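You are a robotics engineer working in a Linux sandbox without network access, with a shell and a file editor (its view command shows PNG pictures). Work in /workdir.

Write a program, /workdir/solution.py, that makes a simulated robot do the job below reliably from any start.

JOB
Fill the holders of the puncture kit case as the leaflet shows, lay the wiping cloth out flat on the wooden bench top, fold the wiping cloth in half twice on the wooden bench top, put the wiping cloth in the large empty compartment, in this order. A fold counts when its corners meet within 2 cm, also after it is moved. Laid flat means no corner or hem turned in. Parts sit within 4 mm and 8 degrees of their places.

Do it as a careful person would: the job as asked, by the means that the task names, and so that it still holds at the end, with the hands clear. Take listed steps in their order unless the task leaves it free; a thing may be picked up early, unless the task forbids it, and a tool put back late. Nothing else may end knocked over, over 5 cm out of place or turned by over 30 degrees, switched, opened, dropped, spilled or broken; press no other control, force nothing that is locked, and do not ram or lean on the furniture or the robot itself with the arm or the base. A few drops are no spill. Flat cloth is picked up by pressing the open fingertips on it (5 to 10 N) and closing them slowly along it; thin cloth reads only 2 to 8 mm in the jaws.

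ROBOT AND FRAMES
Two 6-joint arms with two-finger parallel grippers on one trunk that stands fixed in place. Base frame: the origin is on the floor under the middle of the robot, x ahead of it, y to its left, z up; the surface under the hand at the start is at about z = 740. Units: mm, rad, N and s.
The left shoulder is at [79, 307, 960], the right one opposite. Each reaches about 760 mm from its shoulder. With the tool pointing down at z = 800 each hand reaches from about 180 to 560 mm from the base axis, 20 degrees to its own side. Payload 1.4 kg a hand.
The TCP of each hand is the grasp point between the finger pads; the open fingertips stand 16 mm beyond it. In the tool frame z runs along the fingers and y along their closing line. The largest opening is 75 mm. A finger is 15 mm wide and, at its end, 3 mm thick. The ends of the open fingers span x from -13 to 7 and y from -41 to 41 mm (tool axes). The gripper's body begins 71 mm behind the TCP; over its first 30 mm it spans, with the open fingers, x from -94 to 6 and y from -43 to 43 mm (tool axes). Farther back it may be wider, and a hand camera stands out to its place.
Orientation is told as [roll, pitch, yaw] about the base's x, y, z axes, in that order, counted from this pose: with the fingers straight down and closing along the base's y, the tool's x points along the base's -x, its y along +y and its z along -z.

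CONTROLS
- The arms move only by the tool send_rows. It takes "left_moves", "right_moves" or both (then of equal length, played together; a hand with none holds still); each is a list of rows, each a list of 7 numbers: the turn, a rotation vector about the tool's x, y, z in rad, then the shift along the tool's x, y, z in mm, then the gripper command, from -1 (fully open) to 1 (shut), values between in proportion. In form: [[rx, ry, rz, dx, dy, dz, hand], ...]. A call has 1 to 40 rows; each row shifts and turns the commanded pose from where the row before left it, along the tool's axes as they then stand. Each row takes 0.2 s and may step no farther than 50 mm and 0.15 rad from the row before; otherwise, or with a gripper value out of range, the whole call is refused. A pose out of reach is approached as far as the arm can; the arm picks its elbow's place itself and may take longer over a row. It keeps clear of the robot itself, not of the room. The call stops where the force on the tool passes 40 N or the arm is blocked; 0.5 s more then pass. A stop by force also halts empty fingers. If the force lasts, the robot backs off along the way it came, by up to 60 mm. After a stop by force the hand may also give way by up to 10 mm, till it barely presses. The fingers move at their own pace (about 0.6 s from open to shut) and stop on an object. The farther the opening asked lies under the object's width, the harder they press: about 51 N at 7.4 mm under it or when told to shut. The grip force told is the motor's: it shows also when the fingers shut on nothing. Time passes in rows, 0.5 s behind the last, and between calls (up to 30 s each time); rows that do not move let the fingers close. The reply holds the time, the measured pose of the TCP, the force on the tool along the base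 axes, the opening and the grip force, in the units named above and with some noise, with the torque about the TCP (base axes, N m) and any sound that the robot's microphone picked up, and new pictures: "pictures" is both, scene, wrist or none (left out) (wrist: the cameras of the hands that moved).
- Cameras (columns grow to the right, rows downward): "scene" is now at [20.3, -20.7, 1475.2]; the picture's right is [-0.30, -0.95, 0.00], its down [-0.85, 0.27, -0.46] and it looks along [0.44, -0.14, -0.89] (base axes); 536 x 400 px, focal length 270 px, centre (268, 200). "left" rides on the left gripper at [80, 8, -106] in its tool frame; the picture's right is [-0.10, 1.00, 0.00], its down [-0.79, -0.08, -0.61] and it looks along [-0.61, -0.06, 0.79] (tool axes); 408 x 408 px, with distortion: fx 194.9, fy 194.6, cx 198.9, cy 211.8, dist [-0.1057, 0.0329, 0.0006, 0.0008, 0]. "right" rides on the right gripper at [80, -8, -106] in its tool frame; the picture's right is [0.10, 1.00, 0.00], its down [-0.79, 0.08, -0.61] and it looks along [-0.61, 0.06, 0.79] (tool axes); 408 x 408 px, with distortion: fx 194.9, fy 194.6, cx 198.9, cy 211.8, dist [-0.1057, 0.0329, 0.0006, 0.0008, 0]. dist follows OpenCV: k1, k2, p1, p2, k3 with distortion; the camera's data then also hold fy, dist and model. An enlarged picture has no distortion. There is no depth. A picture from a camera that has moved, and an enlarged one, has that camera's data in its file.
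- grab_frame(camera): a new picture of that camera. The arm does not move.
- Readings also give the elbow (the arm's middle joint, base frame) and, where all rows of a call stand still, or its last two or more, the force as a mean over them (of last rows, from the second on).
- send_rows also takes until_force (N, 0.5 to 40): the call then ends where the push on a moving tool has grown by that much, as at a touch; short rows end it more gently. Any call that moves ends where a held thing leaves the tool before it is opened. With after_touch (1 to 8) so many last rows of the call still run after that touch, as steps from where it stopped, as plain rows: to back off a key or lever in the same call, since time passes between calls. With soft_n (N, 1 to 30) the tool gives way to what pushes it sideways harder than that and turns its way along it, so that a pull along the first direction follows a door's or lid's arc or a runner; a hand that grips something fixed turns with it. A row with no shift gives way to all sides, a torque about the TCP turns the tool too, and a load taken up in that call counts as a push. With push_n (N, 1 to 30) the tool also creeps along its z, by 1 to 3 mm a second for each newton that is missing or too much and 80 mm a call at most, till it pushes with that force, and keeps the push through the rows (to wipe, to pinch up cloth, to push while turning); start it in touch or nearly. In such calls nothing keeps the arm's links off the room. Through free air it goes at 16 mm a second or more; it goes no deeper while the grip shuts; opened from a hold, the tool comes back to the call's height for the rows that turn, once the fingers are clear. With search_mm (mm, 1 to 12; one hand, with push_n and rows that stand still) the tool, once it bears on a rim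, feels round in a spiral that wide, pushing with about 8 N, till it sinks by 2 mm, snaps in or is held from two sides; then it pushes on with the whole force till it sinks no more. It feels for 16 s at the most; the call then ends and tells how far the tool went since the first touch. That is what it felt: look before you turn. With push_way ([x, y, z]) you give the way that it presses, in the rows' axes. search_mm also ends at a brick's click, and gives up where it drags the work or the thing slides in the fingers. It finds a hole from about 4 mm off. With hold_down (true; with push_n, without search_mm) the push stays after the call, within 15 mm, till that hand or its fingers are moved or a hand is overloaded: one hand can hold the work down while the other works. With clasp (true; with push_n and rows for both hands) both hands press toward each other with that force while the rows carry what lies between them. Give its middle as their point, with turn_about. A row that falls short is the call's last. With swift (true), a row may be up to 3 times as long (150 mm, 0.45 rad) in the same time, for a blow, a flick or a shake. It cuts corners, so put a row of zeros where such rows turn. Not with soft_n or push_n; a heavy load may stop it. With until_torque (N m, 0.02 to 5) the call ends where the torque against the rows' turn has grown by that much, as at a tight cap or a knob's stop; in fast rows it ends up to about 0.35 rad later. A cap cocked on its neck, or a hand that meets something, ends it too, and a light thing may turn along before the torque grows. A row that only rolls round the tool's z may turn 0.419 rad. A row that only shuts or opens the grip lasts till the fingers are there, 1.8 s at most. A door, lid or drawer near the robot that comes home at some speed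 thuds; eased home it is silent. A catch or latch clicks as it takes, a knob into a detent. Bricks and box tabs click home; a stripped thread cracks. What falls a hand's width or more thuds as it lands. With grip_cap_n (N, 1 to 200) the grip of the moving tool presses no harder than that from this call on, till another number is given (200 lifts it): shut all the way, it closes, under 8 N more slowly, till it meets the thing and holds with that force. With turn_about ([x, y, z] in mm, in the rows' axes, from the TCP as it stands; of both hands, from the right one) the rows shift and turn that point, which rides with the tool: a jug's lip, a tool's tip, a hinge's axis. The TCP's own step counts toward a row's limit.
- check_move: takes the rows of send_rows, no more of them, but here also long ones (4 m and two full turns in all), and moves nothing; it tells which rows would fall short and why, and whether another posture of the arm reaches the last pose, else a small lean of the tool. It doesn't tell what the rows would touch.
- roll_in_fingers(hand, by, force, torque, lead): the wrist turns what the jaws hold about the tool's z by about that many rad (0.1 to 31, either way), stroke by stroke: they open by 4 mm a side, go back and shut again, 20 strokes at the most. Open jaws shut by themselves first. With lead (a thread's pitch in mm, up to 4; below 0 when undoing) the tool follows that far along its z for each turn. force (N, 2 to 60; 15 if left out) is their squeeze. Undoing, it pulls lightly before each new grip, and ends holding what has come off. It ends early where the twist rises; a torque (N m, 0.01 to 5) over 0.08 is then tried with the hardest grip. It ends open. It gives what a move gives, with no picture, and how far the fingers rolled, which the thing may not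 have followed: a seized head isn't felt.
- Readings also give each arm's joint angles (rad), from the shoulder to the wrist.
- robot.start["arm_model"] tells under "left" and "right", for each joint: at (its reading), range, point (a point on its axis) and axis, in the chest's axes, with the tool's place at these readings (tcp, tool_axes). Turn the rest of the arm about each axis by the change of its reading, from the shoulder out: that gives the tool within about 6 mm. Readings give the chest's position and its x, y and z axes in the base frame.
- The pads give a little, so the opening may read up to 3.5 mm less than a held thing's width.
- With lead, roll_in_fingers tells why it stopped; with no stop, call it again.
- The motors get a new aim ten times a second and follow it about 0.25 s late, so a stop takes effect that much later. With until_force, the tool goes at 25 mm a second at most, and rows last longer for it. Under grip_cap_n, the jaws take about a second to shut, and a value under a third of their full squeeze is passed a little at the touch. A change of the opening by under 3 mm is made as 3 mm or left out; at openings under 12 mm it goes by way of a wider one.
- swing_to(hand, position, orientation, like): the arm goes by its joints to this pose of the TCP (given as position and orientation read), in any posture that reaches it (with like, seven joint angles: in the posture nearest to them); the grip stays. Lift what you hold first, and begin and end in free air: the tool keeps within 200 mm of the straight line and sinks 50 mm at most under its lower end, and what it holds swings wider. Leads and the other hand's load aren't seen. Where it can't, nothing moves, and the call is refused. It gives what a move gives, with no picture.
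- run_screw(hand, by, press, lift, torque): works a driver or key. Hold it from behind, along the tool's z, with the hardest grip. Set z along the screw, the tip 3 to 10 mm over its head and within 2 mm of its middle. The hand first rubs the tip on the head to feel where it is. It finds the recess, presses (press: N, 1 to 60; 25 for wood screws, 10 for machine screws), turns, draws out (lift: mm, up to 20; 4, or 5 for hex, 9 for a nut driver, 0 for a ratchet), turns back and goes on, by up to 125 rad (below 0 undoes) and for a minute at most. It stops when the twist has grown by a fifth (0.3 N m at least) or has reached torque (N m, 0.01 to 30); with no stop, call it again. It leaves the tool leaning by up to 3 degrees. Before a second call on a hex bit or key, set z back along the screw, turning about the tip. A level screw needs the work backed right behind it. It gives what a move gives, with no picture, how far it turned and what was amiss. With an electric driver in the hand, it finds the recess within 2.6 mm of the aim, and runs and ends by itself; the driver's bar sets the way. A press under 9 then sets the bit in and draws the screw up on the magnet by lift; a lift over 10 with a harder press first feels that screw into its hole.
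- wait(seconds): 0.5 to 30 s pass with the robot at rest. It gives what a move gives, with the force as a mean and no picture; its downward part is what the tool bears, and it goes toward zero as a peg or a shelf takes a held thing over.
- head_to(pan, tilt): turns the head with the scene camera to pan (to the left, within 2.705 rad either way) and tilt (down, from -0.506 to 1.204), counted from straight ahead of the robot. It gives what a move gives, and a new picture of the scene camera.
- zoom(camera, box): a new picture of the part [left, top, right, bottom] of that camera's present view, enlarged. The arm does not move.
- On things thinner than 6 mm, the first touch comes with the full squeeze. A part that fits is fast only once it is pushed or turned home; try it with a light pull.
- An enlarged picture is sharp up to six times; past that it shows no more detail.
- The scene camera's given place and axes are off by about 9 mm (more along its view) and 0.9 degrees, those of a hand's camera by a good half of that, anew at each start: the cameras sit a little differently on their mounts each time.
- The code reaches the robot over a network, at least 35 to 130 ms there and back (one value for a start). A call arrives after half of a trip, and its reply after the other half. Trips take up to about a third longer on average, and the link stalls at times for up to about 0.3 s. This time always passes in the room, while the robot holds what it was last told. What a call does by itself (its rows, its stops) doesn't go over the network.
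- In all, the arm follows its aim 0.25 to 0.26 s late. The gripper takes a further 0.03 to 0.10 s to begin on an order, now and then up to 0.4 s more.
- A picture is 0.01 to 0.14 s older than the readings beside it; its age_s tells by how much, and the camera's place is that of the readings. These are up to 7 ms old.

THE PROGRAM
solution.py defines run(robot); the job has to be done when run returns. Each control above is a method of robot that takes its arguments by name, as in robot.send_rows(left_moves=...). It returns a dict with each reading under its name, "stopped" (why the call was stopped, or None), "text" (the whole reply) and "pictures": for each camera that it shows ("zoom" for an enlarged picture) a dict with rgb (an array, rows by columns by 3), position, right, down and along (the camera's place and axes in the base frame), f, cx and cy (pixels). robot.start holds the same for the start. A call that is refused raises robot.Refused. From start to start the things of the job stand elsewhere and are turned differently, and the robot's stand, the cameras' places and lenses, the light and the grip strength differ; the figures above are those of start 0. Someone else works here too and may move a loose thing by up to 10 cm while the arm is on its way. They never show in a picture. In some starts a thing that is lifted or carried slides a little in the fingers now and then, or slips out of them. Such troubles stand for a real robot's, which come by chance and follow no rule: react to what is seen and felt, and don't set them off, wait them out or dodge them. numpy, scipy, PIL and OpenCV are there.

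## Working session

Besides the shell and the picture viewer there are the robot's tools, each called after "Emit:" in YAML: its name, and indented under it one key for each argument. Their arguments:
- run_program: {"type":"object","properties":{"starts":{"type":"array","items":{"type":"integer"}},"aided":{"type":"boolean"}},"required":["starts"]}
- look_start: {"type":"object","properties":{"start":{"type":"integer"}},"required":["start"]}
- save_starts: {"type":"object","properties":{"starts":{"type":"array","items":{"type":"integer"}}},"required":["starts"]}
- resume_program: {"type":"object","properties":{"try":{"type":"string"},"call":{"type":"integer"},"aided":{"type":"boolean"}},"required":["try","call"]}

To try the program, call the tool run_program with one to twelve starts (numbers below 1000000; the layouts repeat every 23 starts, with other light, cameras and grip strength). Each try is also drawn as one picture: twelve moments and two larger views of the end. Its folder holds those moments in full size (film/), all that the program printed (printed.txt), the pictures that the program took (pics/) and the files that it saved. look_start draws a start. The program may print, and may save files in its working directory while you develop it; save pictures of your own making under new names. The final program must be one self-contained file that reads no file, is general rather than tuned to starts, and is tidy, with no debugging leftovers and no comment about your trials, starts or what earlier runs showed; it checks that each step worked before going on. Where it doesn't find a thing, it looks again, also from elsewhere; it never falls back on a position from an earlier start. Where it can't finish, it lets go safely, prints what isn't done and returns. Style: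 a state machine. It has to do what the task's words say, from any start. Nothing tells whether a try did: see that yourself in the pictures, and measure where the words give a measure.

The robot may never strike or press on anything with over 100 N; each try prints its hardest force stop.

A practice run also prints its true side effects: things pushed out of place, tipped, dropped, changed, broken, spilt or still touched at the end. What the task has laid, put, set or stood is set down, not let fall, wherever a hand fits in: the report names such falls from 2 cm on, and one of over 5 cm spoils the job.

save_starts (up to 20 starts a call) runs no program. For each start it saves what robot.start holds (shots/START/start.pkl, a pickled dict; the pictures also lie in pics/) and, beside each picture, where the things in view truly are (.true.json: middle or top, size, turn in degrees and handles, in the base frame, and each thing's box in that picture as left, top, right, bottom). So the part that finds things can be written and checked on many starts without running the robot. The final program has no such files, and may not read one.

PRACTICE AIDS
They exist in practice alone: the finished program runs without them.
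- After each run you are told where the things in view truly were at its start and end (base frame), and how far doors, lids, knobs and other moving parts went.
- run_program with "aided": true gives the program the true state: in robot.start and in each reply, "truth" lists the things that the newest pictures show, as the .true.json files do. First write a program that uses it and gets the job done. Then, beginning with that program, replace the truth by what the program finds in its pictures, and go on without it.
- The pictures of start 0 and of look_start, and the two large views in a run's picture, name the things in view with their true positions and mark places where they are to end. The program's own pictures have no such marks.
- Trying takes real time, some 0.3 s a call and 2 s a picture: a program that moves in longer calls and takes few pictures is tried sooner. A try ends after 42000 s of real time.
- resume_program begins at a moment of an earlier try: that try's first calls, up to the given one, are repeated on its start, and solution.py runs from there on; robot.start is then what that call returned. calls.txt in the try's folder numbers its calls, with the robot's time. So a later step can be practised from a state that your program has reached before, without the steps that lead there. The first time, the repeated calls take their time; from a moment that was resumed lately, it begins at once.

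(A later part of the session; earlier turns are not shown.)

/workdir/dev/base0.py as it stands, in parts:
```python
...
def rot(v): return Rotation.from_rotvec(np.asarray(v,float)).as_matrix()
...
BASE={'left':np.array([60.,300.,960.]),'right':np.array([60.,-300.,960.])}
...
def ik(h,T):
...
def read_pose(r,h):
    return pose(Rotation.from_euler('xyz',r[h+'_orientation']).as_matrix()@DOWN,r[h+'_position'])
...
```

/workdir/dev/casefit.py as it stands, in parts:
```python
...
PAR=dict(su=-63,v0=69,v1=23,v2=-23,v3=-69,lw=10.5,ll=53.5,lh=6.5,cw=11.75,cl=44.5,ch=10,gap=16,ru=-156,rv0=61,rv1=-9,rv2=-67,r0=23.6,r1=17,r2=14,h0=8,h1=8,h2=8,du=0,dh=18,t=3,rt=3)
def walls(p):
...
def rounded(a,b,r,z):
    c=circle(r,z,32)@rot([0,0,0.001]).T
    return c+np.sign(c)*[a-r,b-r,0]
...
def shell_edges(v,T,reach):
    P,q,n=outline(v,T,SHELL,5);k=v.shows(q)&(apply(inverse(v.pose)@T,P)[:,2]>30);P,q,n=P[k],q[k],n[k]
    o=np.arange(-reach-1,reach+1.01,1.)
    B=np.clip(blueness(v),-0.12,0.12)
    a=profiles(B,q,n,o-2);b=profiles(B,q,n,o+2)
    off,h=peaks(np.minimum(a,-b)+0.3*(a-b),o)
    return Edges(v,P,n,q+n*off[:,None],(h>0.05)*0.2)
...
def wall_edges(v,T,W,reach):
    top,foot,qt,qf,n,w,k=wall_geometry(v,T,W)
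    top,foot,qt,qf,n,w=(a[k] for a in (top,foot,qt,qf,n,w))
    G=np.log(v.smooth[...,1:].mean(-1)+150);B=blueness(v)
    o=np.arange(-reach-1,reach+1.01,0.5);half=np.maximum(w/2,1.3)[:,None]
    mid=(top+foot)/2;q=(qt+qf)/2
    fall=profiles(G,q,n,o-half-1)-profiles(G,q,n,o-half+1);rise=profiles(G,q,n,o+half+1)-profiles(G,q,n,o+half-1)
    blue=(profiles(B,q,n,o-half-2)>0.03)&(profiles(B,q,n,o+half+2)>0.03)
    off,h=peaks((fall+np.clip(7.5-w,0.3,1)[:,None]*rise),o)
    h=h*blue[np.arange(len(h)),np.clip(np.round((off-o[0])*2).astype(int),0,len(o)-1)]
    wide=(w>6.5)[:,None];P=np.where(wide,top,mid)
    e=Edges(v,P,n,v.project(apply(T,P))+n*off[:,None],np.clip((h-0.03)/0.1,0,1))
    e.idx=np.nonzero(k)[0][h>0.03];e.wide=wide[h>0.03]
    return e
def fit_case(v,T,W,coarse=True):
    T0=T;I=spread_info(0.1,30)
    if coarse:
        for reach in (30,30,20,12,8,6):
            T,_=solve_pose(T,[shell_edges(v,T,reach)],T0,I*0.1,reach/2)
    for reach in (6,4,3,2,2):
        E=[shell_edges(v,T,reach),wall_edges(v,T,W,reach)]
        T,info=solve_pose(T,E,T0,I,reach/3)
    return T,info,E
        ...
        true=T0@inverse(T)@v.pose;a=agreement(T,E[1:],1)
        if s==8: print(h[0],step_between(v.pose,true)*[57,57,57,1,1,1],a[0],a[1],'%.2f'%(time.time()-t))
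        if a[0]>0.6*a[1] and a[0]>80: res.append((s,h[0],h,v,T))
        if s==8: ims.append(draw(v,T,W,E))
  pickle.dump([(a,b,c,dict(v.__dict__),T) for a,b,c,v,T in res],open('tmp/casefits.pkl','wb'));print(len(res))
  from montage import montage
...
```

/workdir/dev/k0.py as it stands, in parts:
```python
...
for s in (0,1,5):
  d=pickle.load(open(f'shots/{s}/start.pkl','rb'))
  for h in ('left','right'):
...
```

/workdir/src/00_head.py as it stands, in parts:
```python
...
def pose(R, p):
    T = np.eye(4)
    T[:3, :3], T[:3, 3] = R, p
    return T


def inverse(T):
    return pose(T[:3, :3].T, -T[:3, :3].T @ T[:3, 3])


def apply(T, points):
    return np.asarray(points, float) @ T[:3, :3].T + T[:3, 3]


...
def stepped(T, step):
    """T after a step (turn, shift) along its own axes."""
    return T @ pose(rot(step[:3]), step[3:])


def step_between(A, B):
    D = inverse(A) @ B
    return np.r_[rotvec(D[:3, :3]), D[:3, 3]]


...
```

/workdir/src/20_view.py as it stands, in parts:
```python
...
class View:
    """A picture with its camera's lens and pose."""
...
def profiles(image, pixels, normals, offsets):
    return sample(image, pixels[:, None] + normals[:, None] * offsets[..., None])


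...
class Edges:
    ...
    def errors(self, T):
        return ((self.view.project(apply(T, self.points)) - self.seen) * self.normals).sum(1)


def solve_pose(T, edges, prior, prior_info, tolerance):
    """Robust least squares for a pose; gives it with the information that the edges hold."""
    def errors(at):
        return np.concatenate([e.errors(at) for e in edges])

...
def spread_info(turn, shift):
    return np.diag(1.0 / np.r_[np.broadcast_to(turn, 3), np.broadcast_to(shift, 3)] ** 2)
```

View /workdir/tmp/m1.png

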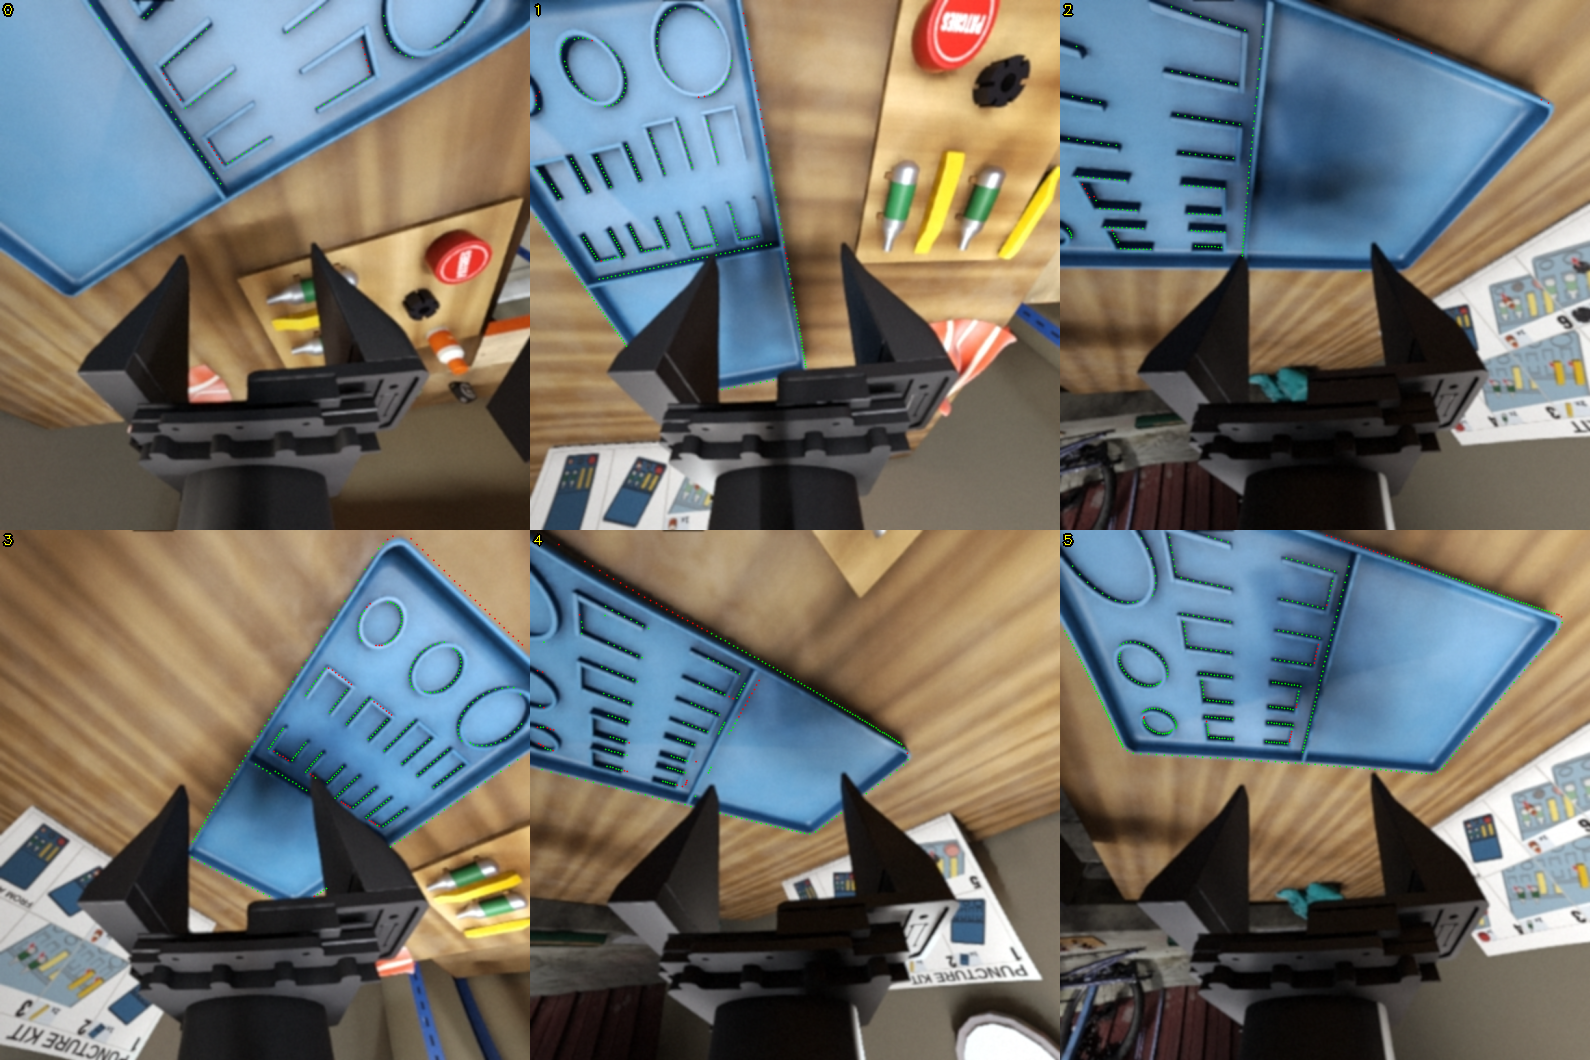

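```bash
cd /workdir && cat > dev/ba.py <<'E'
from casefit import *
raw=pickle.load(open('tmp/casefits.pkl','rb'));res=[]
for a,b,c,vd,T in raw:
    v=View.__new__(View);v.__dict__=vd;res.append([a,b,c,v,T])
keys=[k for k in PAR if k not in('v0','v3','gap','du')];cams=sorted({(r[0],r[1]) for r in res});nk=len(keys)+3*len(cams)
acc=np.zeros(3*len(cams))
for it in range(8):
    W=walls(PAR);dW=[(walls({**PAR,k:PAR[k]+0.01})-W) for k in keys]
    A=np.eye(nk)*1.;g=np.zeros(nk);ss=[]
    for r in res:
        v,T=r[3:]
        for reach in (3,2):
            e=wall_edges(v,T,W,reach);T,info=solve_pose(T,[e],T,spread_info(0.03,10),0.6)
        r[4]=T;err=e.errors(T);w=e.weights/(1+(err/0.6)**2)**2;ss.append(np.median(abs(err)))
        if ss[-1]>0.5: continue
        J=np.stack([(e.errors(stepped(T,n))-err)/n.sum() for n in np.diag([1e-4]*3+[1e-2]*3)],1)
        K=np.zeros((len(err),nk));P0=e.points
        for j,d in enumerate(dW):
            d=d[e.idx];e.points=P0+np.c_[d[:,:2],d[:,4:]*np.where(e.wide,1,.5)];K[:,j]=(e.errors(T)-err)/0.01
        e.points=P0
        if r[1]!='scene':
            j=len(keys)+3*cams.index((r[0],r[1]));K[:,j]=((e.seen-v.centre)*e.normals).sum(1)/100;K[:,j+1:j+3]=e.normals
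        K=K-J@np.linalg.solve((J.T*w)@J,(J.T*w)@K);A+=(K.T*w)@K;g+=(K.T*w)@err
    x=-np.linalg.solve(A,g)
    for j,k in enumerate(keys): PAR[k]+=x[j]
    acc+=x[len(keys):]
    for r in res:
        j=len(keys)+3*cams.index((r[0],r[1]));r[3].focal=r[3].focal*(1+x[j]/100);r[3].centre=r[3].centre+x[j+1:j+3]
    print(it,np.median(ss),np.mean(np.array(ss)<.5))
print({k:round(float(v),2) for k,v in PAR.items()});print(cams,acc.reshape(-1,3))
pickle.dump((PAR,[(a,b,c,dict(v.__dict__),T) for (a,b,c,v,T),s in zip(res,ss) if s<.4]),open('tmp/casefits2.pkl','wb'))
# shell support vs elevation
rows=[]
for (a,b,c,v,T),s in zip(res,ss):
    if s>.3: continue
    e=shell_edges(v,T,8);eye=apply(inverse(T),v.pose[:3,3]);err=e.errors(T)
    for ax,lim in ((0,195),(1,100)):
        k=(abs(e.points[:,ax])>lim-3)&(abs(e.points[:,1-ax])<(80 if ax==0 else 175))&(e.points[:,0]<30)
        P0=e.points;sg=np.sign(P0[:,ax]);e.points=P0+np.eye(3)[ax]*sg[:,None]*0.1;de=(e.errors(T)-err)/0.1;e.points=P0
        for i in np.nonzero(k)[0]:
            x=abs(P0[i,ax])-err[i]/de[i];sl=(eye[ax]*sg[i]-x)/(eye[2]-P0[i,2]);rows.append((ax,sl,x+sl*(20-P0[i,2])-lim,x+sl*(0-P0[i,2])-lim))
rows=np.array(rows)
for ax in (0,1):
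  for lo in np.arange(-1.2,1.2,0.15):
    k=(rows[:,0]==ax)&(rows[:,1]>lo)&(rows[:,1]<lo+.15)
    if k.sum()>20: print(ax,k.sum(),np.median(rows[k,1:],0),end=' | ')
  print()
E
python3 dev/ba.py
```

```text
0 0.1830696841091378 1.0
1 0.09937200412725297 1.0
2 0.08533529504331787 1.0
3 0.08165261027823623 1.0
4 0.08069524067081457 1.0
5 0.0808391281307613 1.0
6 0.08091325250363078 1.0
7 0.08047563096707264 1.0
{'su': -64.01, 'v0': 69.0, 'v1': 22.99, 'v2': -22.99, 'v3': -69.0, 'lw': 10.12, 'll': 52.99, 'lh': 6.11, 'cw': 11.4, 'cl': 43.99, 'ch': 9.2, 'gap': 16.0, 'ru': -155.83, 'rv0': 60.99, 'rv1': -8.98, 'rv2': -67.97, 'r0': 23.28, 'r1': 16.47, 'r2': 13.48, 'h0': 6.11, 'h1': 6.19, 'h2': 6.17, 'du': 0.0, 'dh': 16.18, 't': 3.75, 'rt': 3.8}
[(8, 'left'), (8, 'right'), (8, 'scene'), (11, 'left'), (11, 'right'), (11, 'scene'), (16, 'left'), (16, 'right'), (16, 'scene')] [[ 0.42  0.31  0.44]
 [ 0.73 -0.07  1.45]
 [ 0.    0.    0.  ]
 [-0.32 -0.13 -0.66]
 [ 1.22 -0.27  2.22]
 [ 0.    0.    0.  ]
 [ 0.2   0.44 -0.01]
 [ 0.7   0.28  1.32]
 [ 0.    0.    0.  ]]
0 87 [-0.61 -1.94 10.56] | 0 146 [-0.52 -2.05  8.31] | 0 200 [-0.39 -2.29  5.56] | 0 607 [-0.22 -1.64  3.02] | 0 816 [-0.1  -1.67  0.27] | 0 582 [ 0.05 -0.92 -2.1 ] | 0 346 [ 0.21  0.79 -3.76] | 0 134 [ 0.31  2.3  -3.98] | 
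1 161 [-1.12  0.43 22.09] | 1 451 [-0.95  0.33 19.47] | 1 273 [-0.84 -0.29 16.51] | 1 406 [-0.68 -0.14 13.38] | 1 486 [-0.51  0.03 10.17] | 1 800 [-0.35 -0.15  7.18] | 1 725 [-0.22 -0.07  4.47] | 1 651 [-0.08  0.44  1.7 ] | 1 768 [ 0.05  0.91 -0.03] | 1 447 [ 0.25  2.56 -1.98] | 1 354 [ 0.38  4.41 -3.23] | 1 137 [ 0.55  6.4  -4.46] | 
```

```bash
cd /workdir && cat > dev/armfit.py <<'E'
from casefit import *
from scipy.optimize import least_squares
import base0
PAR,raw=pickle.load(open('tmp/casefits2.pkl','rb'))
def fk(h,q):
    T=pose(rot(EZ*q[0]),base0.BASE[h]);F=[T]
    for ax,a,off in ((EY,q[1],[20,0,0]),(EY,q[2]-np.pi/2,[0,0,264]),(EY,q[3],[245,0,60]),(EZ,q[4],[74,0,0]),(EX,q[5],[0,0,0])):
        T=T@pose(rot(ax*a),off);F.append(T)
    return T@pose(rot(EY*np.pi/2),[166.3,0,-44]),F
def grav(h,q):
    T,F=fk(h,q);axes=[EZ,EY,EY,EY,EZ,EX]
    M=[(1,1.3,[0,0,150]),(2,1.0,[130,0,50]),(3,0.5,[50,0,20]),(4,0.4,[20,0,0]),(5,0.7,[70,0,-10])]
    return np.array([sum(m*9.81e-3*np.cross(apply(F[k],c)-F[j][:3,3],-EZ)@(F[j][:3,:3]@axes[j]) for k,m,c in M if k>=j) for j in range(6)])
for s in (8,11,16):
  d=pickle.load(open(f'runs/007_start{s}/cal.pkl','rb'));c=d['truth'][0];T0=pose(rot(EZ*np.radians(c['yaw']+90)),[*c['centre'][:2],740])@pose(np.eye(3),[-2,0,0])
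  allq=[base0.ik(h[0],h[2]) for h in d['hand']]
  D=[]
  for a,h,c,vd,T in raw:
    if a!=s or h=='scene': continue
    q=base0.ik(h,c[2]);i=np.argmin([abs(q-x).sum() for x in allq])
    D.append((h,q,inverse(c[2])@vd['told'],inverse(T)@vd['pose'],grav(h,q),np.sign(q-allq[i-1])))
  for mode in (0,1,2,3):
    def f(x,raw=False):
        out=[];C=stepped(T0,[0,0,x[-3],x[-2],x[-1],0])
        for h,q,M,cam,g,sg in D:
            p=x[:30] if h=='left' else x[30:60]
            T=fk(h,q+p[:6]+p[12:18]*g+p[18:24]*sg+p[24:30]*np.tanh(g/0.05))[0]
            out.append(step_between(T,C@cam@inverse(stepped(M,p[6:12]))))
        out=np.array(out)
        if raw: return out*[57,57,57,1,1,1]
        sig=np.r_[[.05]*6,[.01]*3,[5]*3,[.02 if mode else 1e-6]*6,[.02 if mode>1 else 1e-6]*6,[.02 if mode>2 else 1e-6]*6]
        return np.r_[(out/[.003,.003,.003,.7,.7,.7]).ravel(),x/np.r_[sig,sig,.005,.3,.3]]
    x=least_squares(f,np.zeros(63),loss='soft_l1',x_scale=np.r_[np.tile(np.r_[[.01]*9,[3]*3,[.01]*18],2),.01,1,1],max_nfev=25).x
    r=f(x,True);print(s,mode,'rms',np.sqrt((r**2).mean(0)),'med',np.median(abs(r),0))
    if mode in(0,3):
      for p in (x[:30],x[30:60]): print('   off',p[:6]*57.3,'cam',p[6:9]*57.3,p[9:12],*(['\n      grav',p[12:18]*57.3,'dir',p[18:24]*57.3,'gs',p[24:30]*57.3] if mode else []))
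E
python3 dev/armfit.py
```

```text
8 0 rms [0.267 0.254 0.161 1.165 0.757 1.28 ] med [0.181 0.13  0.102 0.552 0.434 0.583]
   off [ 0.224  0.972 -0.088 -2.053  1.436  0.283] cam [-0.403  0.538  0.14 ] [ 6.504  0.829 -9.001]
   off [ 0.922 -0.612  1.438 -4.92   0.213 -3.016] cam [-0.53  -0.075 -0.056] [-2.154 -2.509 -9.765]
8 1 rms [0.211 0.28  0.158 1.049 0.754 1.027] med [0.127 0.192 0.103 0.589 0.366 0.633]
8 2 rms [0.191 0.274 0.134 0.831 0.709 0.971] med [0.116 0.217 0.099 0.491 0.313 0.579]
8 3 rms [0.178 0.279 0.125 0.848 0.695 0.962] med [0.099 0.215 0.08  0.606 0.334 0.604]
   off [ 0.144  0.073 -1.164 -1.471  1.513  0.25 ] cam [-0.559  0.421  0.12 ] [ 5.952 -1.48  -4.549] 
      grav [-0.     0.026  0.214  0.255  0.413  0.023] dir [-0.117  0.074  0.059  0.045  0.031 -0.021] gs [-0.     0.012 -0.175  0.158 -0.302  0.406]
   off [ 0.888 -2.065  1.258 -4.304  0.188 -2.891] cam [-0.513 -0.049 -0.057] [-1.634 -4.661 -6.497] 
      grav [ 0.     0.123 -0.014  0.537 -0.092  0.009] dir [-0.062  0.014  0.004 -0.037 -0.057 -0.028] gs [-0.    -0.276  0.187  0.001 -0.023  0.157]
11 0 rms [0.295 0.237 0.173 1.866 1.901 0.912] med [0.232 0.116 0.119 0.82  1.067 0.488]
   off [-1.839  0.27   0.991 -2.116  0.136  1.43 ] cam [-0.484  0.114  0.132] [ 0.165 -1.169 -8.934]
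   off [-3.371  1.214 -1.802  7.497  1.222 -0.349] cam [-0.829  0.099  0.279] [ -7.35  -11.663   4.134]
11 1 rms [0.224 0.233 0.17  1.843 1.88  0.887] med [0.177 0.129 0.12  0.8   0.711 0.458]
11 2 rms [0.226 0.232 0.191 1.607 1.651 0.971] med [0.148 0.132 0.129 0.403 0.503 0.561]
11 3 rms [0.232 0.223 0.178 1.635 1.756 0.952] med [0.159 0.153 0.12  0.462 0.453 0.521]
   off [-1.217 -1.369  0.413 -2.063  0.094  1.37 ] cam [-0.526  0.144  0.252] [ 0.419 -3.368 -4.721] 
      grav [-0.     0.102  0.228  0.268 -0.101  0.023] dir [-0.048 -0.155 -0.2    0.007  0.037 -0.054] gs [-0.    -0.612  0.191  0.092 -0.051  0.36 ]
   off [-2.87   2.277 -1.999  6.691  1.528 -0.32 ] cam [-0.238 -0.158  0.022] [-7.987 -7.431 -1.018] 
      grav [-0.    -0.087  0.095  0.559  0.281  0.018] dir [-0.242 -0.03   0.042 -0.011  0.122  0.031] gs [-0.     1.097 -1.1   -0.463  0.83   0.409]
16 0 rms [0.271 0.251 0.147 1.19  0.849 0.825] med [0.223 0.192 0.083 0.917 0.719 0.449]
   off [-0.62   0.877 -0.464  0.113  2.653  0.213] cam [-0.106 -0.135 -0.155] [ 0.953  0.658 -4.918]
   off [ 0.529 -0.217  0.986 -1.811  0.206 -3.051] cam [-0.779 -0.132 -0.181] [ 1.434  0.823 -0.186]
16 1 rms [0.234 0.257 0.144 1.07  0.817 0.709] med [0.19  0.2   0.084 0.765 0.768 0.501]
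16 2 rms [0.23  0.237 0.121 0.895 0.649 0.71 ] med [0.17  0.198 0.082 0.648 0.589 0.448]
16 3 rms [0.227 0.231 0.112 0.916 0.62  0.706] med [0.163 0.186 0.057 0.759 0.55  0.481]
   off [-0.599  0.095 -0.859  0.183  2.631  0.107] cam [-0.063 -0.136 -0.113] [ 0.947 -1.189 -2.292] 
      grav [0.    0.025 0.108 0.44  0.439 0.019] dir [-0.085  0.027  0.059  0.035 -0.042 -0.04 ] gs [-0.     0.015 -0.133  0.145 -0.006  0.318]
   off [ 0.578 -0.952  0.478 -1.376  0.184 -3.015] cam [-0.626 -0.125 -0.203] [ 1.608 -1.099  2.2  ] 
      grav [-0.     0.057  0.021  0.511  0.18   0.017] dir [-0.106  0.043  0.027 -0.003 -0.087  0.011] gs [-0.    -0.146  0.076  0.073  0.103  0.339]
```

```bash
cd /workdir && python3 - <<'E'
import re
s=open('dev/casefit.py').read()
s=s.replace("G=np.log(v.smooth[...,1:].mean(-1)+150)","G=cv2.GaussianBlur(((v.rgb[...,1:]/255)**2.2).mean(-1),(0,0),0.8)")
s=s.replace("    h=h*blue[","    h=h/(profiles(G,q,n,np.c_[-half-2,half+2]).mean(1)+0.02)/3\n    h=h*blue[")
s=re.sub(r"PAR=dict\(.*\)","PAR=dict(su=-66,v0=69,v1=23,v2=-23,v3=-69,lw=10.5,ll=53.5,lh=6.5,cw=11.75,cl=44.5,ch=10,gap=16,ru=-158,rv0=61,rv1=-9,rv2=-68,r0=23.6,r1=17,r2=14,h0=6.5,h1=6.5,h2=6.5,du=-2,dh=17,t=3,rt=3,dt=1.5)",s)
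s=s.replace("e*1.5","e*p['dt']")
s=re.sub(r"SHELL=.*","SHELL=np.r_[rounded(195,100,12,20),rounded(194.2,99.2,11,21.6),rounded(195,100,12,10),rounded(193.7,98.7,11,5),rounded(192,97,10,3)]",s)
s=s.replace("if s==8: print","if 0: print").replace("(30,30,20,12,8,6)","(36,30,30,20,20,12,8,6)")
open('dev/casefit.py','w').write(s)
s=open('dev/ba.py').read()
s=s.replace("if r[1]!='scene':","if r[1]!='scene' and len(sys.argv)>1:").replace("from casefit","import sys\nfrom casefit").replace("    print(it,","print(it,")
s=s[:s.index('# shell')]
open('dev/ba.py','w').write(s)
s=open('dev/armfit.py').read()
s=s.replace("@pose(np.eye(3),[-2,0,0])","").replace("T=fk(h,q+p[:6]+p[12:18]*g+p[18:24]*sg+p[24:30]*np.tanh(g/0.05))[0]","T=fk(h,q+p[:6]+p[12:18]*g+np.r_[0,0,0,0,p[22:24]]*np.tanh(g/0.05)+p[24:30]*sg)[0];T[:3,3]+=p[18:21]*1000")
s=s.replace("[.02 if mode else 1e-6]*6,[.02 if mode>1 else 1e-6]*6","[.01 if mode>1 else 1e-6]*6,[.02 if mode>0 else 1e-6]*3,[.01 if mode>1 else 1e-6]*3").replace("mode in(0,3)","mode in(3,)").replace("'dir',p[18:24]*57.3,'gs'","'base',p[18:21]*1000,'gs',p[22:24]*57.3,'dir'")
s=s.replace("for s in (8,11,16):","np.set_printoptions(precision=2)\nfor s in (8,11,16):")
open('dev/armfit.py','w').write(s)
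E
python3 dev/casefit.py; python3 dev/ba.py 1; python3 dev/ba.py; python3 dev/armfit.py
```

```text
8 scene [ 1.01 -0.37 -0.4  11.98  0.87  1.99] (np.int64(530), 532)
11 scene [ 0.33 -0.09 -0.57  3.2  -1.81 26.14] (np.int64(479), 481)
16 scene [ 0.34  0.69 -1.02 -6.93  1.84  0.41] (np.int64(524), 527)
138
7 0.09920610191976115 1.0
{'su': -66.3, 'v0': 69.0, 'v1': 23.0, 'v2': -23.01, 'v3': -69.0, 'lw': 10.1, 'll': 52.95, 'lh': 6.59, 'cw': 11.38, 'cl': 44.0, 'ch': 9.82, 'gap': 16.0, 'ru': -158.1, 'rv0': 60.97, 'rv1': -8.98, 'rv2': -67.96, 'r0': 23.25, 'r1': 16.47, 'r2': 13.47, 'h0': 6.63, 'h1': 6.73, 'h2': 6.79, 'du': -2.0, 'dh': 17.19, 't': 3.81, 'rt': 3.84, 'dt': 1.86}
[(8, 'left'), (8, 'right'), (8, 'scene'), (11, 'left'), (11, 'right'), (11, 'scene'), (16, 'left'), (16, 'right'), (16, 'scene')] [[ 0.44  0.58  0.17]
 [ 0.73  0.06  1.22]
 [ 0.    0.    0.  ]
 [-0.24 -0.23 -0.47]
 [ 1.31 -0.31  2.23]
 [ 0.    0.    0.  ]
 [ 0.24  0.49 -0.22]
 [ 0.73  0.24  1.31]
 [ 0.    0.    0.  ]]
7 0.09912649125557971 1.0
{'su': -66.36, 'v0': 69.0, 'v1': 23.01, 'v2': -23.0, 'v3': -69.0, 'lw': 10.12, 'll': 52.98, 'lh': 6.33, 'cw': 11.4, 'cl': 44.04, 'ch': 9.58, 'gap': 16.0, 'ru': -158.16, 'rv0': 60.96, 'rv1': -8.96, 'rv2': -67.93, 'r0': 23.25, 'r1': 16.48, 'r2': 13.48, 'h0': 6.44, 'h1': 6.52, 'h2': 6.59, 'du': -2.0, 'dh': 17.01, 't': 3.77, 'rt': 3.82, 'dt': 1.87}
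[(8, 'left'), (8, 'right'), (8, 'scene'), (11, 'left'), (11, 'right'), (11, 'scene'), (16, 'left'), (16, 'right'), (16, 'scene')] [[0. 0. 0.]
 [0. 0. 0.]
 [0. 0. 0.]
 [0. 0. 0.]
 [0. 0. 0.]
 [0. 0. 0.]
 [0. 0. 0.]
 [0. 0. 0.]
 [0. 0. 0.]]
8 0 rms [0.34 0.21 0.16 1.15 0.81 1.32] med [0.21 0.15 0.1  0.64 0.57 0.67]
8 1 rms [0.33 0.21 0.15 1.01 0.72 1.15] med [0.2  0.15 0.1  0.41 0.48 0.71]
8 2 rms [0.25 0.23 0.13 0.87 0.62 1.03] med [0.13 0.2  0.1  0.39 0.49 0.67]
8 3 rms [0.25 0.22 0.1  0.71 0.52 0.96] med [0.13 0.18 0.06 0.3  0.36 0.62]
   off [-0.38 -1.06 -0.67 -1.35  1.34  0.54] cam [-0.76  0.41  0.14] [ 5.46 -1.43 -4.53] 
      grav [0.   0.06 0.22 0.52 0.02 0.02] base [-3.79 -0.92 -3.62] gs [-0.38  0.39] dir [-0.11  0.1   0.07  0.08  0.02 -0.02]
   off [-0.34 -0.67  0.5  -4.73  0.3  -3.29] cam [-0.18 -0.09 -0.06] [-1.92 -3.68 -7.12] 
      grav [-0.    0.04  0.07  0.35 -0.    0.  ] base [-16.92   3.21   0.67] gs [0.15 0.04] dir [-0.09  0.07  0.01 -0.04 -0.01 -0.01]
11 0 rms [0.32 0.27 0.17 2.43 2.22 1.9 ] med [0.19 0.17 0.11 1.03 0.77 0.51]
11 1 rms [0.31 0.26 0.17 2.1  1.88 1.98] med [0.18 0.15 0.11 1.04 0.43 0.62]
11 2 rms [0.22 0.3  0.15 2.16 1.56 1.83] med [0.11 0.09 0.09 0.67 0.44 0.68]
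11 3 rms [0.21 0.29 0.15 2.02 1.4  1.74] med [0.12 0.1  0.09 0.58 0.48 0.84]
   off [ 0.57 -2.2   0.63 -1.07  0.09  1.27] cam [-0.79  0.19  0.19] [ 0.15 -3.16 -6.68] 
      grav [-0.    0.12  0.04  0.39 -0.03  0.02] base [-4.76 -5.77 -5.01] gs [-0.1   0.41] dir [-0.05 -0.06 -0.06 -0.01  0.05 -0.05]
   off [-0.01 -2.   -0.62  6.73  1.04  0.37] cam [-0.5   0.28  0.49] [ -7.08 -12.23   6.75] 
      grav [ 0.    0.18  0.24 -0.11 -0.02  0.01] base [30.83 -6.02 -0.23] gs [-0.24  0.22] dir [-0.15 -0.12 -0.03 -0.06 -0.    0.01]
16 0 rms [0.35 0.27 0.15 1.27 0.84 0.98] med [0.27 0.11 0.09 0.81 0.74 0.52]
16 1 rms [0.34 0.26 0.15 0.87 0.56 0.93] med [0.25 0.12 0.09 0.46 0.3  0.54]
16 2 rms [0.27 0.28 0.13 0.77 0.46 0.87] med [0.12 0.14 0.08 0.56 0.32 0.45]
16 3 rms [0.27 0.27 0.11 0.66 0.41 0.85] med [0.11 0.15 0.07 0.27 0.28 0.39]
   off [-0.05 -2.14  0.51  0.89  2.48  0.47] cam [-0.42 -0.17 -0.12] [ 0.44  0.27 -4.56] 
      grav [-0.    0.11 -0.02  0.39  0.02  0.02] base [ 0.63 -8.51 -9.24] gs [-0.14  0.35] dir [-0.06  0.01  0.04  0.04  0.   -0.05]
   off [ 0.25 -0.91  1.04 -1.32  0.18 -3.52] cam [-0.44 -0.14 -0.18] [0.94 1.39 0.09] 
      grav [-0.    0.04 -0.05  0.23  0.03  0.01] base [-0.51  0.59 -4.42] gs [0.1  0.28] dir [-0.1   0.08  0.   -0.05 -0.05  0.01]
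```

```bash
cd /workdir && cat > dev/armfit2.py <<'E'
src=open('dev/armfit.py').read()
exec(src[:src.index('np.set_printoptions')])
np.set_printoptions(precision=2)
for s in (8,11,16):
  d=pickle.load(open(f'runs/007_start{s}/cal.pkl','rb'));c=d['truth'][0];T0=pose(rot(EZ*np.radians(c['yaw']+90)),[*c['centre'][:2],740])
  allq=[base0.ik(h[0],h[2]) for h in d['hand']]
  D=[]
  for a,h,c,vd,T in raw:
    if a!=s or h=='scene': continue
    q=base0.ik(h,c[2]);i=np.argmin([abs(q-x).sum() for x in allq])
    D.append((h,q,inverse(c[2])@vd['told'],inverse(T)@vd['pose'],grav(h,q),np.sign(q-allq[i-1])))
  for mode in (0,1,2):
    def f(x,raw=False):
        out=[];C=stepped(T0,[0,0,x[-3],x[-2],x[-1],0]);te=[]
        for h,q,M,cam,g,sg in D:
            p=x[:30] if h=='left' else x[30:60]
            qq=q+p[12:18]*g+p[21]*sg
            T=fk(h,qq+p[:6])[0];T[:3,3]=fk(h,qq+p[24:30])[0][:3,3]+p[18:21]*1000
            tr=C@cam@inverse(stepped(M,p[6:12]))
            out.append(step_between(T,tr));te.append(np.r_[q,tr[:3,3]-fk(h,q)[0][:3,3]])
        out=np.array(out)
        if raw: return np.c_[out*[57,57,57,1,1,1],te]
        sig=np.r_[[.05]*6,[.01]*3,[5]*3,[.01 if mode>1 else 1e-6]*6,[.01]*3,[.003 if mode>1 else 1e-6]*3,[.02 if mode>0 else 1e-6]*6]
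        return np.r_[(out/[.003,.003,.003,.7,.7,.7]).ravel(),x/np.r_[sig,sig,.005,.3,.3]]
    x=least_squares(f,np.zeros(63),loss='soft_l1',x_scale=np.r_[np.tile(np.r_[[.01]*9,[3]*3,[.01]*18],2),.01,1,1],max_nfev=25).x
    r=f(x,True);print(s,mode,'rms',np.sqrt((r[:,:6]**2).mean(0)),'med',np.median(abs(r[:,:6]),0))
    if mode==2:
      for p in (x[:30],x[30:60]): print('   off',p[:6]*57.3,'cam',p[6:9]*57.3,p[9:12],'\n      grav',p[12:18]*57.3,'base',p[18:21]*1000,'dir',round(p[21]*57.3,2),'posoff',p[24:30]*57.3)
      if s==11: print(r[[d[0]=='right' for d in D]])
E
python3 dev/armfit2.py
```

```text
8 0 rms [0.32 0.21 0.15 1.03 1.56 2.33] med [0.2  0.13 0.1  0.5  0.54 1.38]
8 1 rms [0.32 0.21 0.15 0.83 0.52 1.17] med [0.2  0.13 0.1  0.33 0.39 0.7 ]
8 2 rms [0.26 0.23 0.12 0.75 0.46 1.11] med [0.13 0.16 0.1  0.26 0.37 0.6 ]
   off [ 0.03 -0.85 -0.85 -0.85  1.11  0.9 ] cam [-0.52  0.51  0.27] [ 6.   -2.7  -3.41] 
      grav [-0.    0.08  0.02  0.79 -0.11  0.1 ] base [-1.33 -2.52  0.42] dir -0.04 posoff [-0.34 -0.92  0.2  -0.69  0.87  0.19]
   off [-0.31 -1.58 -1.58 -1.58  0.25 -3.32] cam [-0.23 -0.05 -0.05] [-4.25 -3.66 -7.2 ] 
      grav [0.   0.05 0.02 0.33 0.03 0.01] base [-15.1    3.51   1.71] dir -0.02 posoff [-0.32 -0.46  0.6  -4.25  0.48 -0.26]
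11 0 rms [0.3  0.26 0.17 3.02 4.1  3.03] med [0.19 0.13 0.11 0.71 0.6  1.29]
11 1 rms [0.3  0.26 0.17 1.94 1.49 2.15] med [0.2  0.13 0.11 0.82 0.29 0.85]
11 2 rms [0.22 0.28 0.16 2.03 1.38 1.91] med [0.16 0.12 0.11 0.66 0.36 0.72]
   off [ 0.59 -0.76 -0.76 -0.76  0.03  1.44] cam [-0.73  0.21  0.21] [ 1.   -3.24 -6.72] 
      grav [ 0.    0.12 -0.02  0.45 -0.08  0.12] base [-3.18 -5.23 -4.51] dir -0.03 posoff [ 0.42 -1.9   0.66 -0.59  0.    0.13]
   off [-0.24  1.62  1.62  1.62  1.12  0.35] cam [-0.28  0.24  0.34] [ -7.04 -11.6    5.61] 
      grav [ 0.    0.13  0.15  0.06 -0.09  0.02] base [33.21 -3.31 -0.42] dir -0.06 posoff [-0.   -1.32 -0.2   7.43  0.92 -0.22]
[[ -0.23  -0.21  -0.06  -1.08   1.35  -0.28   0.38   0.67   1.49   0.82  -0.    -0.14   0.33 -13.03   0.26]
 [  0.16   0.15  -0.12   0.95   0.26  -0.24   0.86   0.38   1.88   0.51  -0.02  -0.5    8.48 -28.85  -6.82]
 [  0.04  -0.01  -0.24  -0.87  -0.34   0.33   0.65   0.51   1.83   0.62  -0.01  -0.07   4.57 -21.56   0.38]
 [ -0.18   0.16   0.15   5.55   2.92   2.48   0.39   0.91   0.99   1.33   0.01  -0.17  -4.71 -13.51   5.67]
 [ -0.03  -0.12  -0.03  -3.58  -0.48   2.5    0.62   0.26   1.77   1.09  -0.01  -0.13   7.24 -18.95   3.21]
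 [  0.42  -0.06   0.1   -2.29  -1.04   1.04   0.8    0.52   1.69   0.88  -0.01  -0.32   9.23 -24.83   2.95]
 [ -0.02   0.07   0.28   4.02   2.76   2.73   0.44   0.85   1.06   1.4   -0.     0.07  -1.61 -13.26   8.62]
 [ -0.     1.26  -0.29   7.52  -4.32  -9.19   0.62   0.29   2.18   0.5   -0.02  -0.76   6.79 -29.35   9.2 ]
 [  0.29   0.05   0.08  -2.03   0.35  -1.07   0.69   0.66   1.35   1.06   0.     0.69   7.71 -23.39   2.88]
 [ -0.16  -0.14  -0.05   0.47   0.07  -1.51   0.62   0.67   1.33   1.1    0.01   1.37   3.5  -20.64   0.98]
 [  0.22   0.3    0.06   0.95   0.7    0.18   0.44   0.17   1.89   1.07   0.     1.94   1.62 -13.95  -0.36]
 [ -0.37   0.17   0.01  -1.89  -0.1   -0.29   0.67   0.64   1.29   1.23  -0.     1.38   6.74 -23.68   1.86]
 [  0.22  -0.03   0.04  -1.3   -0.56  -0.18   0.73   0.58   1.7    0.78   0.01   1.49   6.58 -25.95  -1.48]
 [ -0.05  -0.01  -0.17   0.16  -0.62  -2.99   0.53   0.53   1.62   0.73   0.02   1.4    0.65 -19.27  -5.44]
 [ -0.26  -0.63   0.1    1.73   3.     0.64   0.39   0.63   1.31   0.85  -0.01  -0.55  -3.13 -12.85 -10.07]
 [ -0.01  -0.33  -0.03  -0.43  -0.11  -1.76   0.67   0.76   1.35   0.9    0.01   1.12   4.72 -24.21  -0.42]
 [ -0.04   0.07  -0.11  -0.33  -0.09   0.06   0.49   0.33   1.69   0.82  -0.01  -0.08   1.38 -16.92  -3.75]
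 [  0.06  -0.16   0.54   3.87  -4.47   1.94   0.51   0.85   1.02   1.4   -0.02   1.25  -2.72 -18.01   4.66]]
16 0 rms [0.33 0.26 0.15 0.98 0.62 1.3 ] med [0.21 0.14 0.09 0.55 0.43 0.78]
16 1 rms [0.33 0.26 0.15 0.83 0.46 0.94] med [0.21 0.14 0.09 0.44 0.26 0.52]
16 2 rms [0.28 0.26 0.13 0.7  0.43 0.87] med [0.15 0.16 0.06 0.45 0.34 0.47]
   off [ 0.34 -0.38 -0.38 -0.38  2.34  0.91] cam [-0.33 -0.14 -0.07] [ 0.92  0.33 -4.93] 
      grav [ 0.    0.12  0.04  0.32 -0.02  0.12] base [ 0.49 -8.04 -9.01] dir -0.04 posoff [-0.14 -2.18  0.33  0.6   2.59  0.08]
   off [ 0.2  -0.39 -0.39 -0.39  0.17 -3.57] cam [-0.49 -0.16 -0.16] [-1.43  1.55 -0.32] 
      grav [-0.    0.07 -0.12  0.28  0.12  0.03] base [ 0.48  1.54 -4.21] dir -0.03 posoff [ 0.32 -1.    1.24 -0.89 -0.1  -0.12]
```

```bash
cd /workdir && cat > dev/armfit3.py <<'E'
src=open('dev/armfit.py').read()
exec(src[:src.index('np.set_printoptions')])
np.set_printoptions(precision=2)
def fk2(h,q,L):
    T=pose(np.eye(3),base0.BASE[h])
    for ax,a,off,l in zip((EZ,EY,EY,EY,EZ,EX),q-[0,0,np.pi/2,0,0,0],([0,0,0],[20,0,0],[0,0,264],[245,0,60],[74,0,0],[0,0,0]),L):
        T=T@pose(rot(ax*a),off+l)
    return T@pose(rot(EY*np.pi/2),[166.3,0,-44])
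for s in (8,11,16):
  d=pickle.load(open(f'runs/007_start{s}/cal.pkl','rb'));c=d['truth'][0];T0=pose(rot(EZ*np.radians(c['yaw']+90)),[*c['centre'][:2],740])
  st=pickle.load(open(f'shots/{s}/start.pkl','rb'))
  LEV={}
  for h in HANDS:
    q=base0.ik(h,base0.read_pose(st,h));T,F=fk(h,q);print(h,q)
    LEV[h]=[(F[j-1][:3,:3] if j else np.eye(3)).T@(T[:3,3]-F[j][:3,3]) for j in range(6)]
  allq=[base0.ik(h[0],h[2]) for h in d['hand']]
  D=[]
  for a,h,c,vd,T in raw:
    if a!=s or h=='scene': continue
    q=base0.ik(h,c[2]);i=np.argmin([abs(q-x).sum() for x in allq])
    D.append((h,q,inverse(c[2])@vd['told'],inverse(T)@vd['pose'],grav(h,q),np.sign(q-allq[i-1])))
  for mode in (0,1):
    def f(x,raw=False):
        out=[];C=stepped(T0,[0,0,x[-3],x[-2],x[-1],0])
        for h,q,M,cam,g,sg in D:
            p=x[:37] if h=='left' else x[37:74]
            qq=q+p[12:18]*g+p[18]*sg
            L=p[19:].reshape(6,3)*1000
            if mode==0: L=L+[l-rot(ax*a)@l for l,ax,a in zip(LEV[h],(EZ,EY,EY,EY,EZ,EX),p[:6])]
            T=fk2(h,qq+p[:6],L)
            out.append(step_between(T,C@cam@inverse(stepped(M,p[6:12]))))
        out=np.array(out)
        if raw: return out*[57,57,57,1,1,1]
        sig=np.r_[[.05]*6,[.01]*3,[5]*3,[.01]*6,.003,[.01]*3,[.015 if mode>0 else 1e-6]*15]
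        return np.r_[(out/[.003,.003,.003,.7,.7,.7]).ravel(),x/np.r_[sig,sig,.005,.3,.3]]
    x=least_squares(f,np.zeros(77),loss='soft_l1',x_scale=np.r_[np.tile(np.r_[[.01]*9,[3]*3,[.01]*25],2),.01,1,1],max_nfev=15).x
    r=f(x,True);print(s,mode,'rms',np.sqrt((r[:,:6]**2).mean(0)),'med',np.median(abs(r[:,:6]),0))
    for p in (x[:37],x[37:74]): print('   off',p[:6]*57.3,'cam',p[6:9]*57.3,p[9:12],'grav',p[12:18]*57.3,'\n    L',(p[19:37 if mode else 22]*1000).round())
E
python3 dev/armfit3.py
```

```text
left [-0.24  0.18  1.71  1.26  0.01 -0.24]
right [ 0.6   0.38  1.46  1.33 -0.01  0.59]
8 0 rms [0.31 0.22 0.12 0.97 0.96 1.16] med [0.17 0.14 0.1  0.61 0.44 0.84]
   off [-0.19 -1.44 -0.11 -0.92  1.15  0.53] cam [-0.54  0.35  0.41] [ 6.3  -2.36 -3.47] grav [-0.    0.08  0.03  0.6  -0.19  0.11] 
    L [ 0. -3.  0.]
   off [-0.54 -0.43  0.37 -2.27  0.27 -3.17] cam [-0.3   0.15 -0.28] [ -2.15   0.19 -12.32] grav [ 0.    0.02 -0.38  0.44 -0.04  0.02] 
    L [-13.   2. -19.]
8 1 rms [0.32 0.21 0.13 0.71 0.52 1.06] med [0.19 0.14 0.1  0.3  0.38 0.64]
   off [-0.18 -0.45 -0.4  -0.49  1.21  0.51] cam [-0.5   0.45  0.31] [ 6.02 -3.25 -2.46] grav [ 0.    0.08 -0.18  0.66 -0.03  0.03] 
    L [-2. -4. -1. -0. -1. -2. -3. -1. -1.  0. -1. -5. -4. -1. -1. -0.  3. -1.]
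   off [ 0.1  -0.64 -0.69 -0.9   0.22 -1.84] cam [-0.23  0.65 -1.  ] [-4.56 -5.08 -4.51] grav [-0.    0.03 -0.43  0.38  0.02  0.01] 
    L [-14.   3.  -4.   4.  -0.  -5.   3.  -0.  -0.  -3.  -0. -14.  -4.  -0.  -2.  -4.  -0.  -2.]
left [-0.33  0.31  1.54  1.29  0.01 -0.33]
right [0.72 0.2  1.52 1.41 0.01 0.72]
11 0 rms [0.24 0.34 0.16 2.08 1.75 1.54] med [0.14 0.13 0.1  0.74 0.6  0.95]
   off [ 0.62 -2.4   0.04 -0.33  0.03  1.27] cam [-0.76  0.14  0.26] [ 0.45 -3.37 -6.21] grav [ 0.    0.13  0.06  0.25 -0.14  0.12] 
    L [-3. -3.  4.]
   off [-0.51  2.88 -2.75  1.02  1.08  0.53] cam [-0.25  0.62 -0.08] [ -7.53 -17.02  12.64] grav [ 0.    0.04  1.02 -0.49  0.02  0.01] 
    L [33.  0. 35.]
11 1 rms [0.22 0.29 0.16 1.95 1.04 1.61] med [0.15 0.14 0.11 0.55 0.43 0.71]
   off [ 0.34 -0.84 -0.72 -0.76  0.07  0.9 ] cam [-0.73  0.02  0.46] [ 0.76 -5.08 -4.32] grav [ 0.    0.13 -0.04  0.46 -0.05  0.08] 
    L [-3. -6. -2. -4. -1. -3. -5. -1. -0.  3. -1. -1. -4. -1. -1. -1.  4. -1.]
   off [0.07 1.25 1.4  1.76 1.16 0.26] cam [-0.29 -0.03  0.65] [-6.82 -5.09 -1.9 ] grav [ 0.    0.09  0.32 -0.14 -0.05  0.01] 
    L [ 33.  10.   5. -12.  -3.   8.  -6.  -3.  -7.  -5.  -3.  16.   4.  -3.   1.   8.   1.   1.]
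left [-0.22  0.15  1.74  1.25  0.01 -0.22]
right [ 0.61  0.4   1.43  1.32 -0.    0.61]
16 0 rms [0.29 0.27 0.13 1.01 0.65 0.9 ] med [0.17 0.14 0.09 0.58 0.49 0.51]
   off [ 0.39 -1.18 -0.32  0.17  2.34  0.57] cam [-0.3  -0.42  0.26] [ 1.43 -0.44 -2.99] grav [0.   0.09 0.12 0.34 0.1  0.07] 
    L [ 2. -3.  3.]
   off [ 0.24 -0.49  0.2  -0.82  0.15 -2.02] cam [-0.54  0.76 -1.3 ] [-2.09  2.22 -1.41] grav [ 0.    0.02 -0.01  0.01  0.03  0.01] 
    L [-1.  1. -7.]
16 1 rms [0.28 0.26 0.13 0.64 0.47 0.77] med [0.15 0.14 0.07 0.41 0.34 0.45]
   off [-0.16 -1.41 -0.83 -0.26  2.43  0.45] cam [-0.32 -0.11 -0.09] [ 0.65 -1.29 -2.49] grav [-0.    0.12  0.3  -0.06 -0.02  0.12] 
    L [  0. -10.  -2.  -7.   0.  -5.  -3.   0.  -1.   1.   0.   4.  -4.   0.   2.   1.   2.   2.]
   off [ 0.24 -0.39 -0.37 -0.86  0.14 -4.03] cam [-0.48 -0.44  0.25] [ 2.1   1.84 -0.11] grav [-0.    0.04  0.03  0.06  0.16  0.03] 
    L [ 2.  2. -1. -8.  1. -2. -0.  1.  0.  3.  1. -2.  1.  1.  0. -2. -4.  0.]
```

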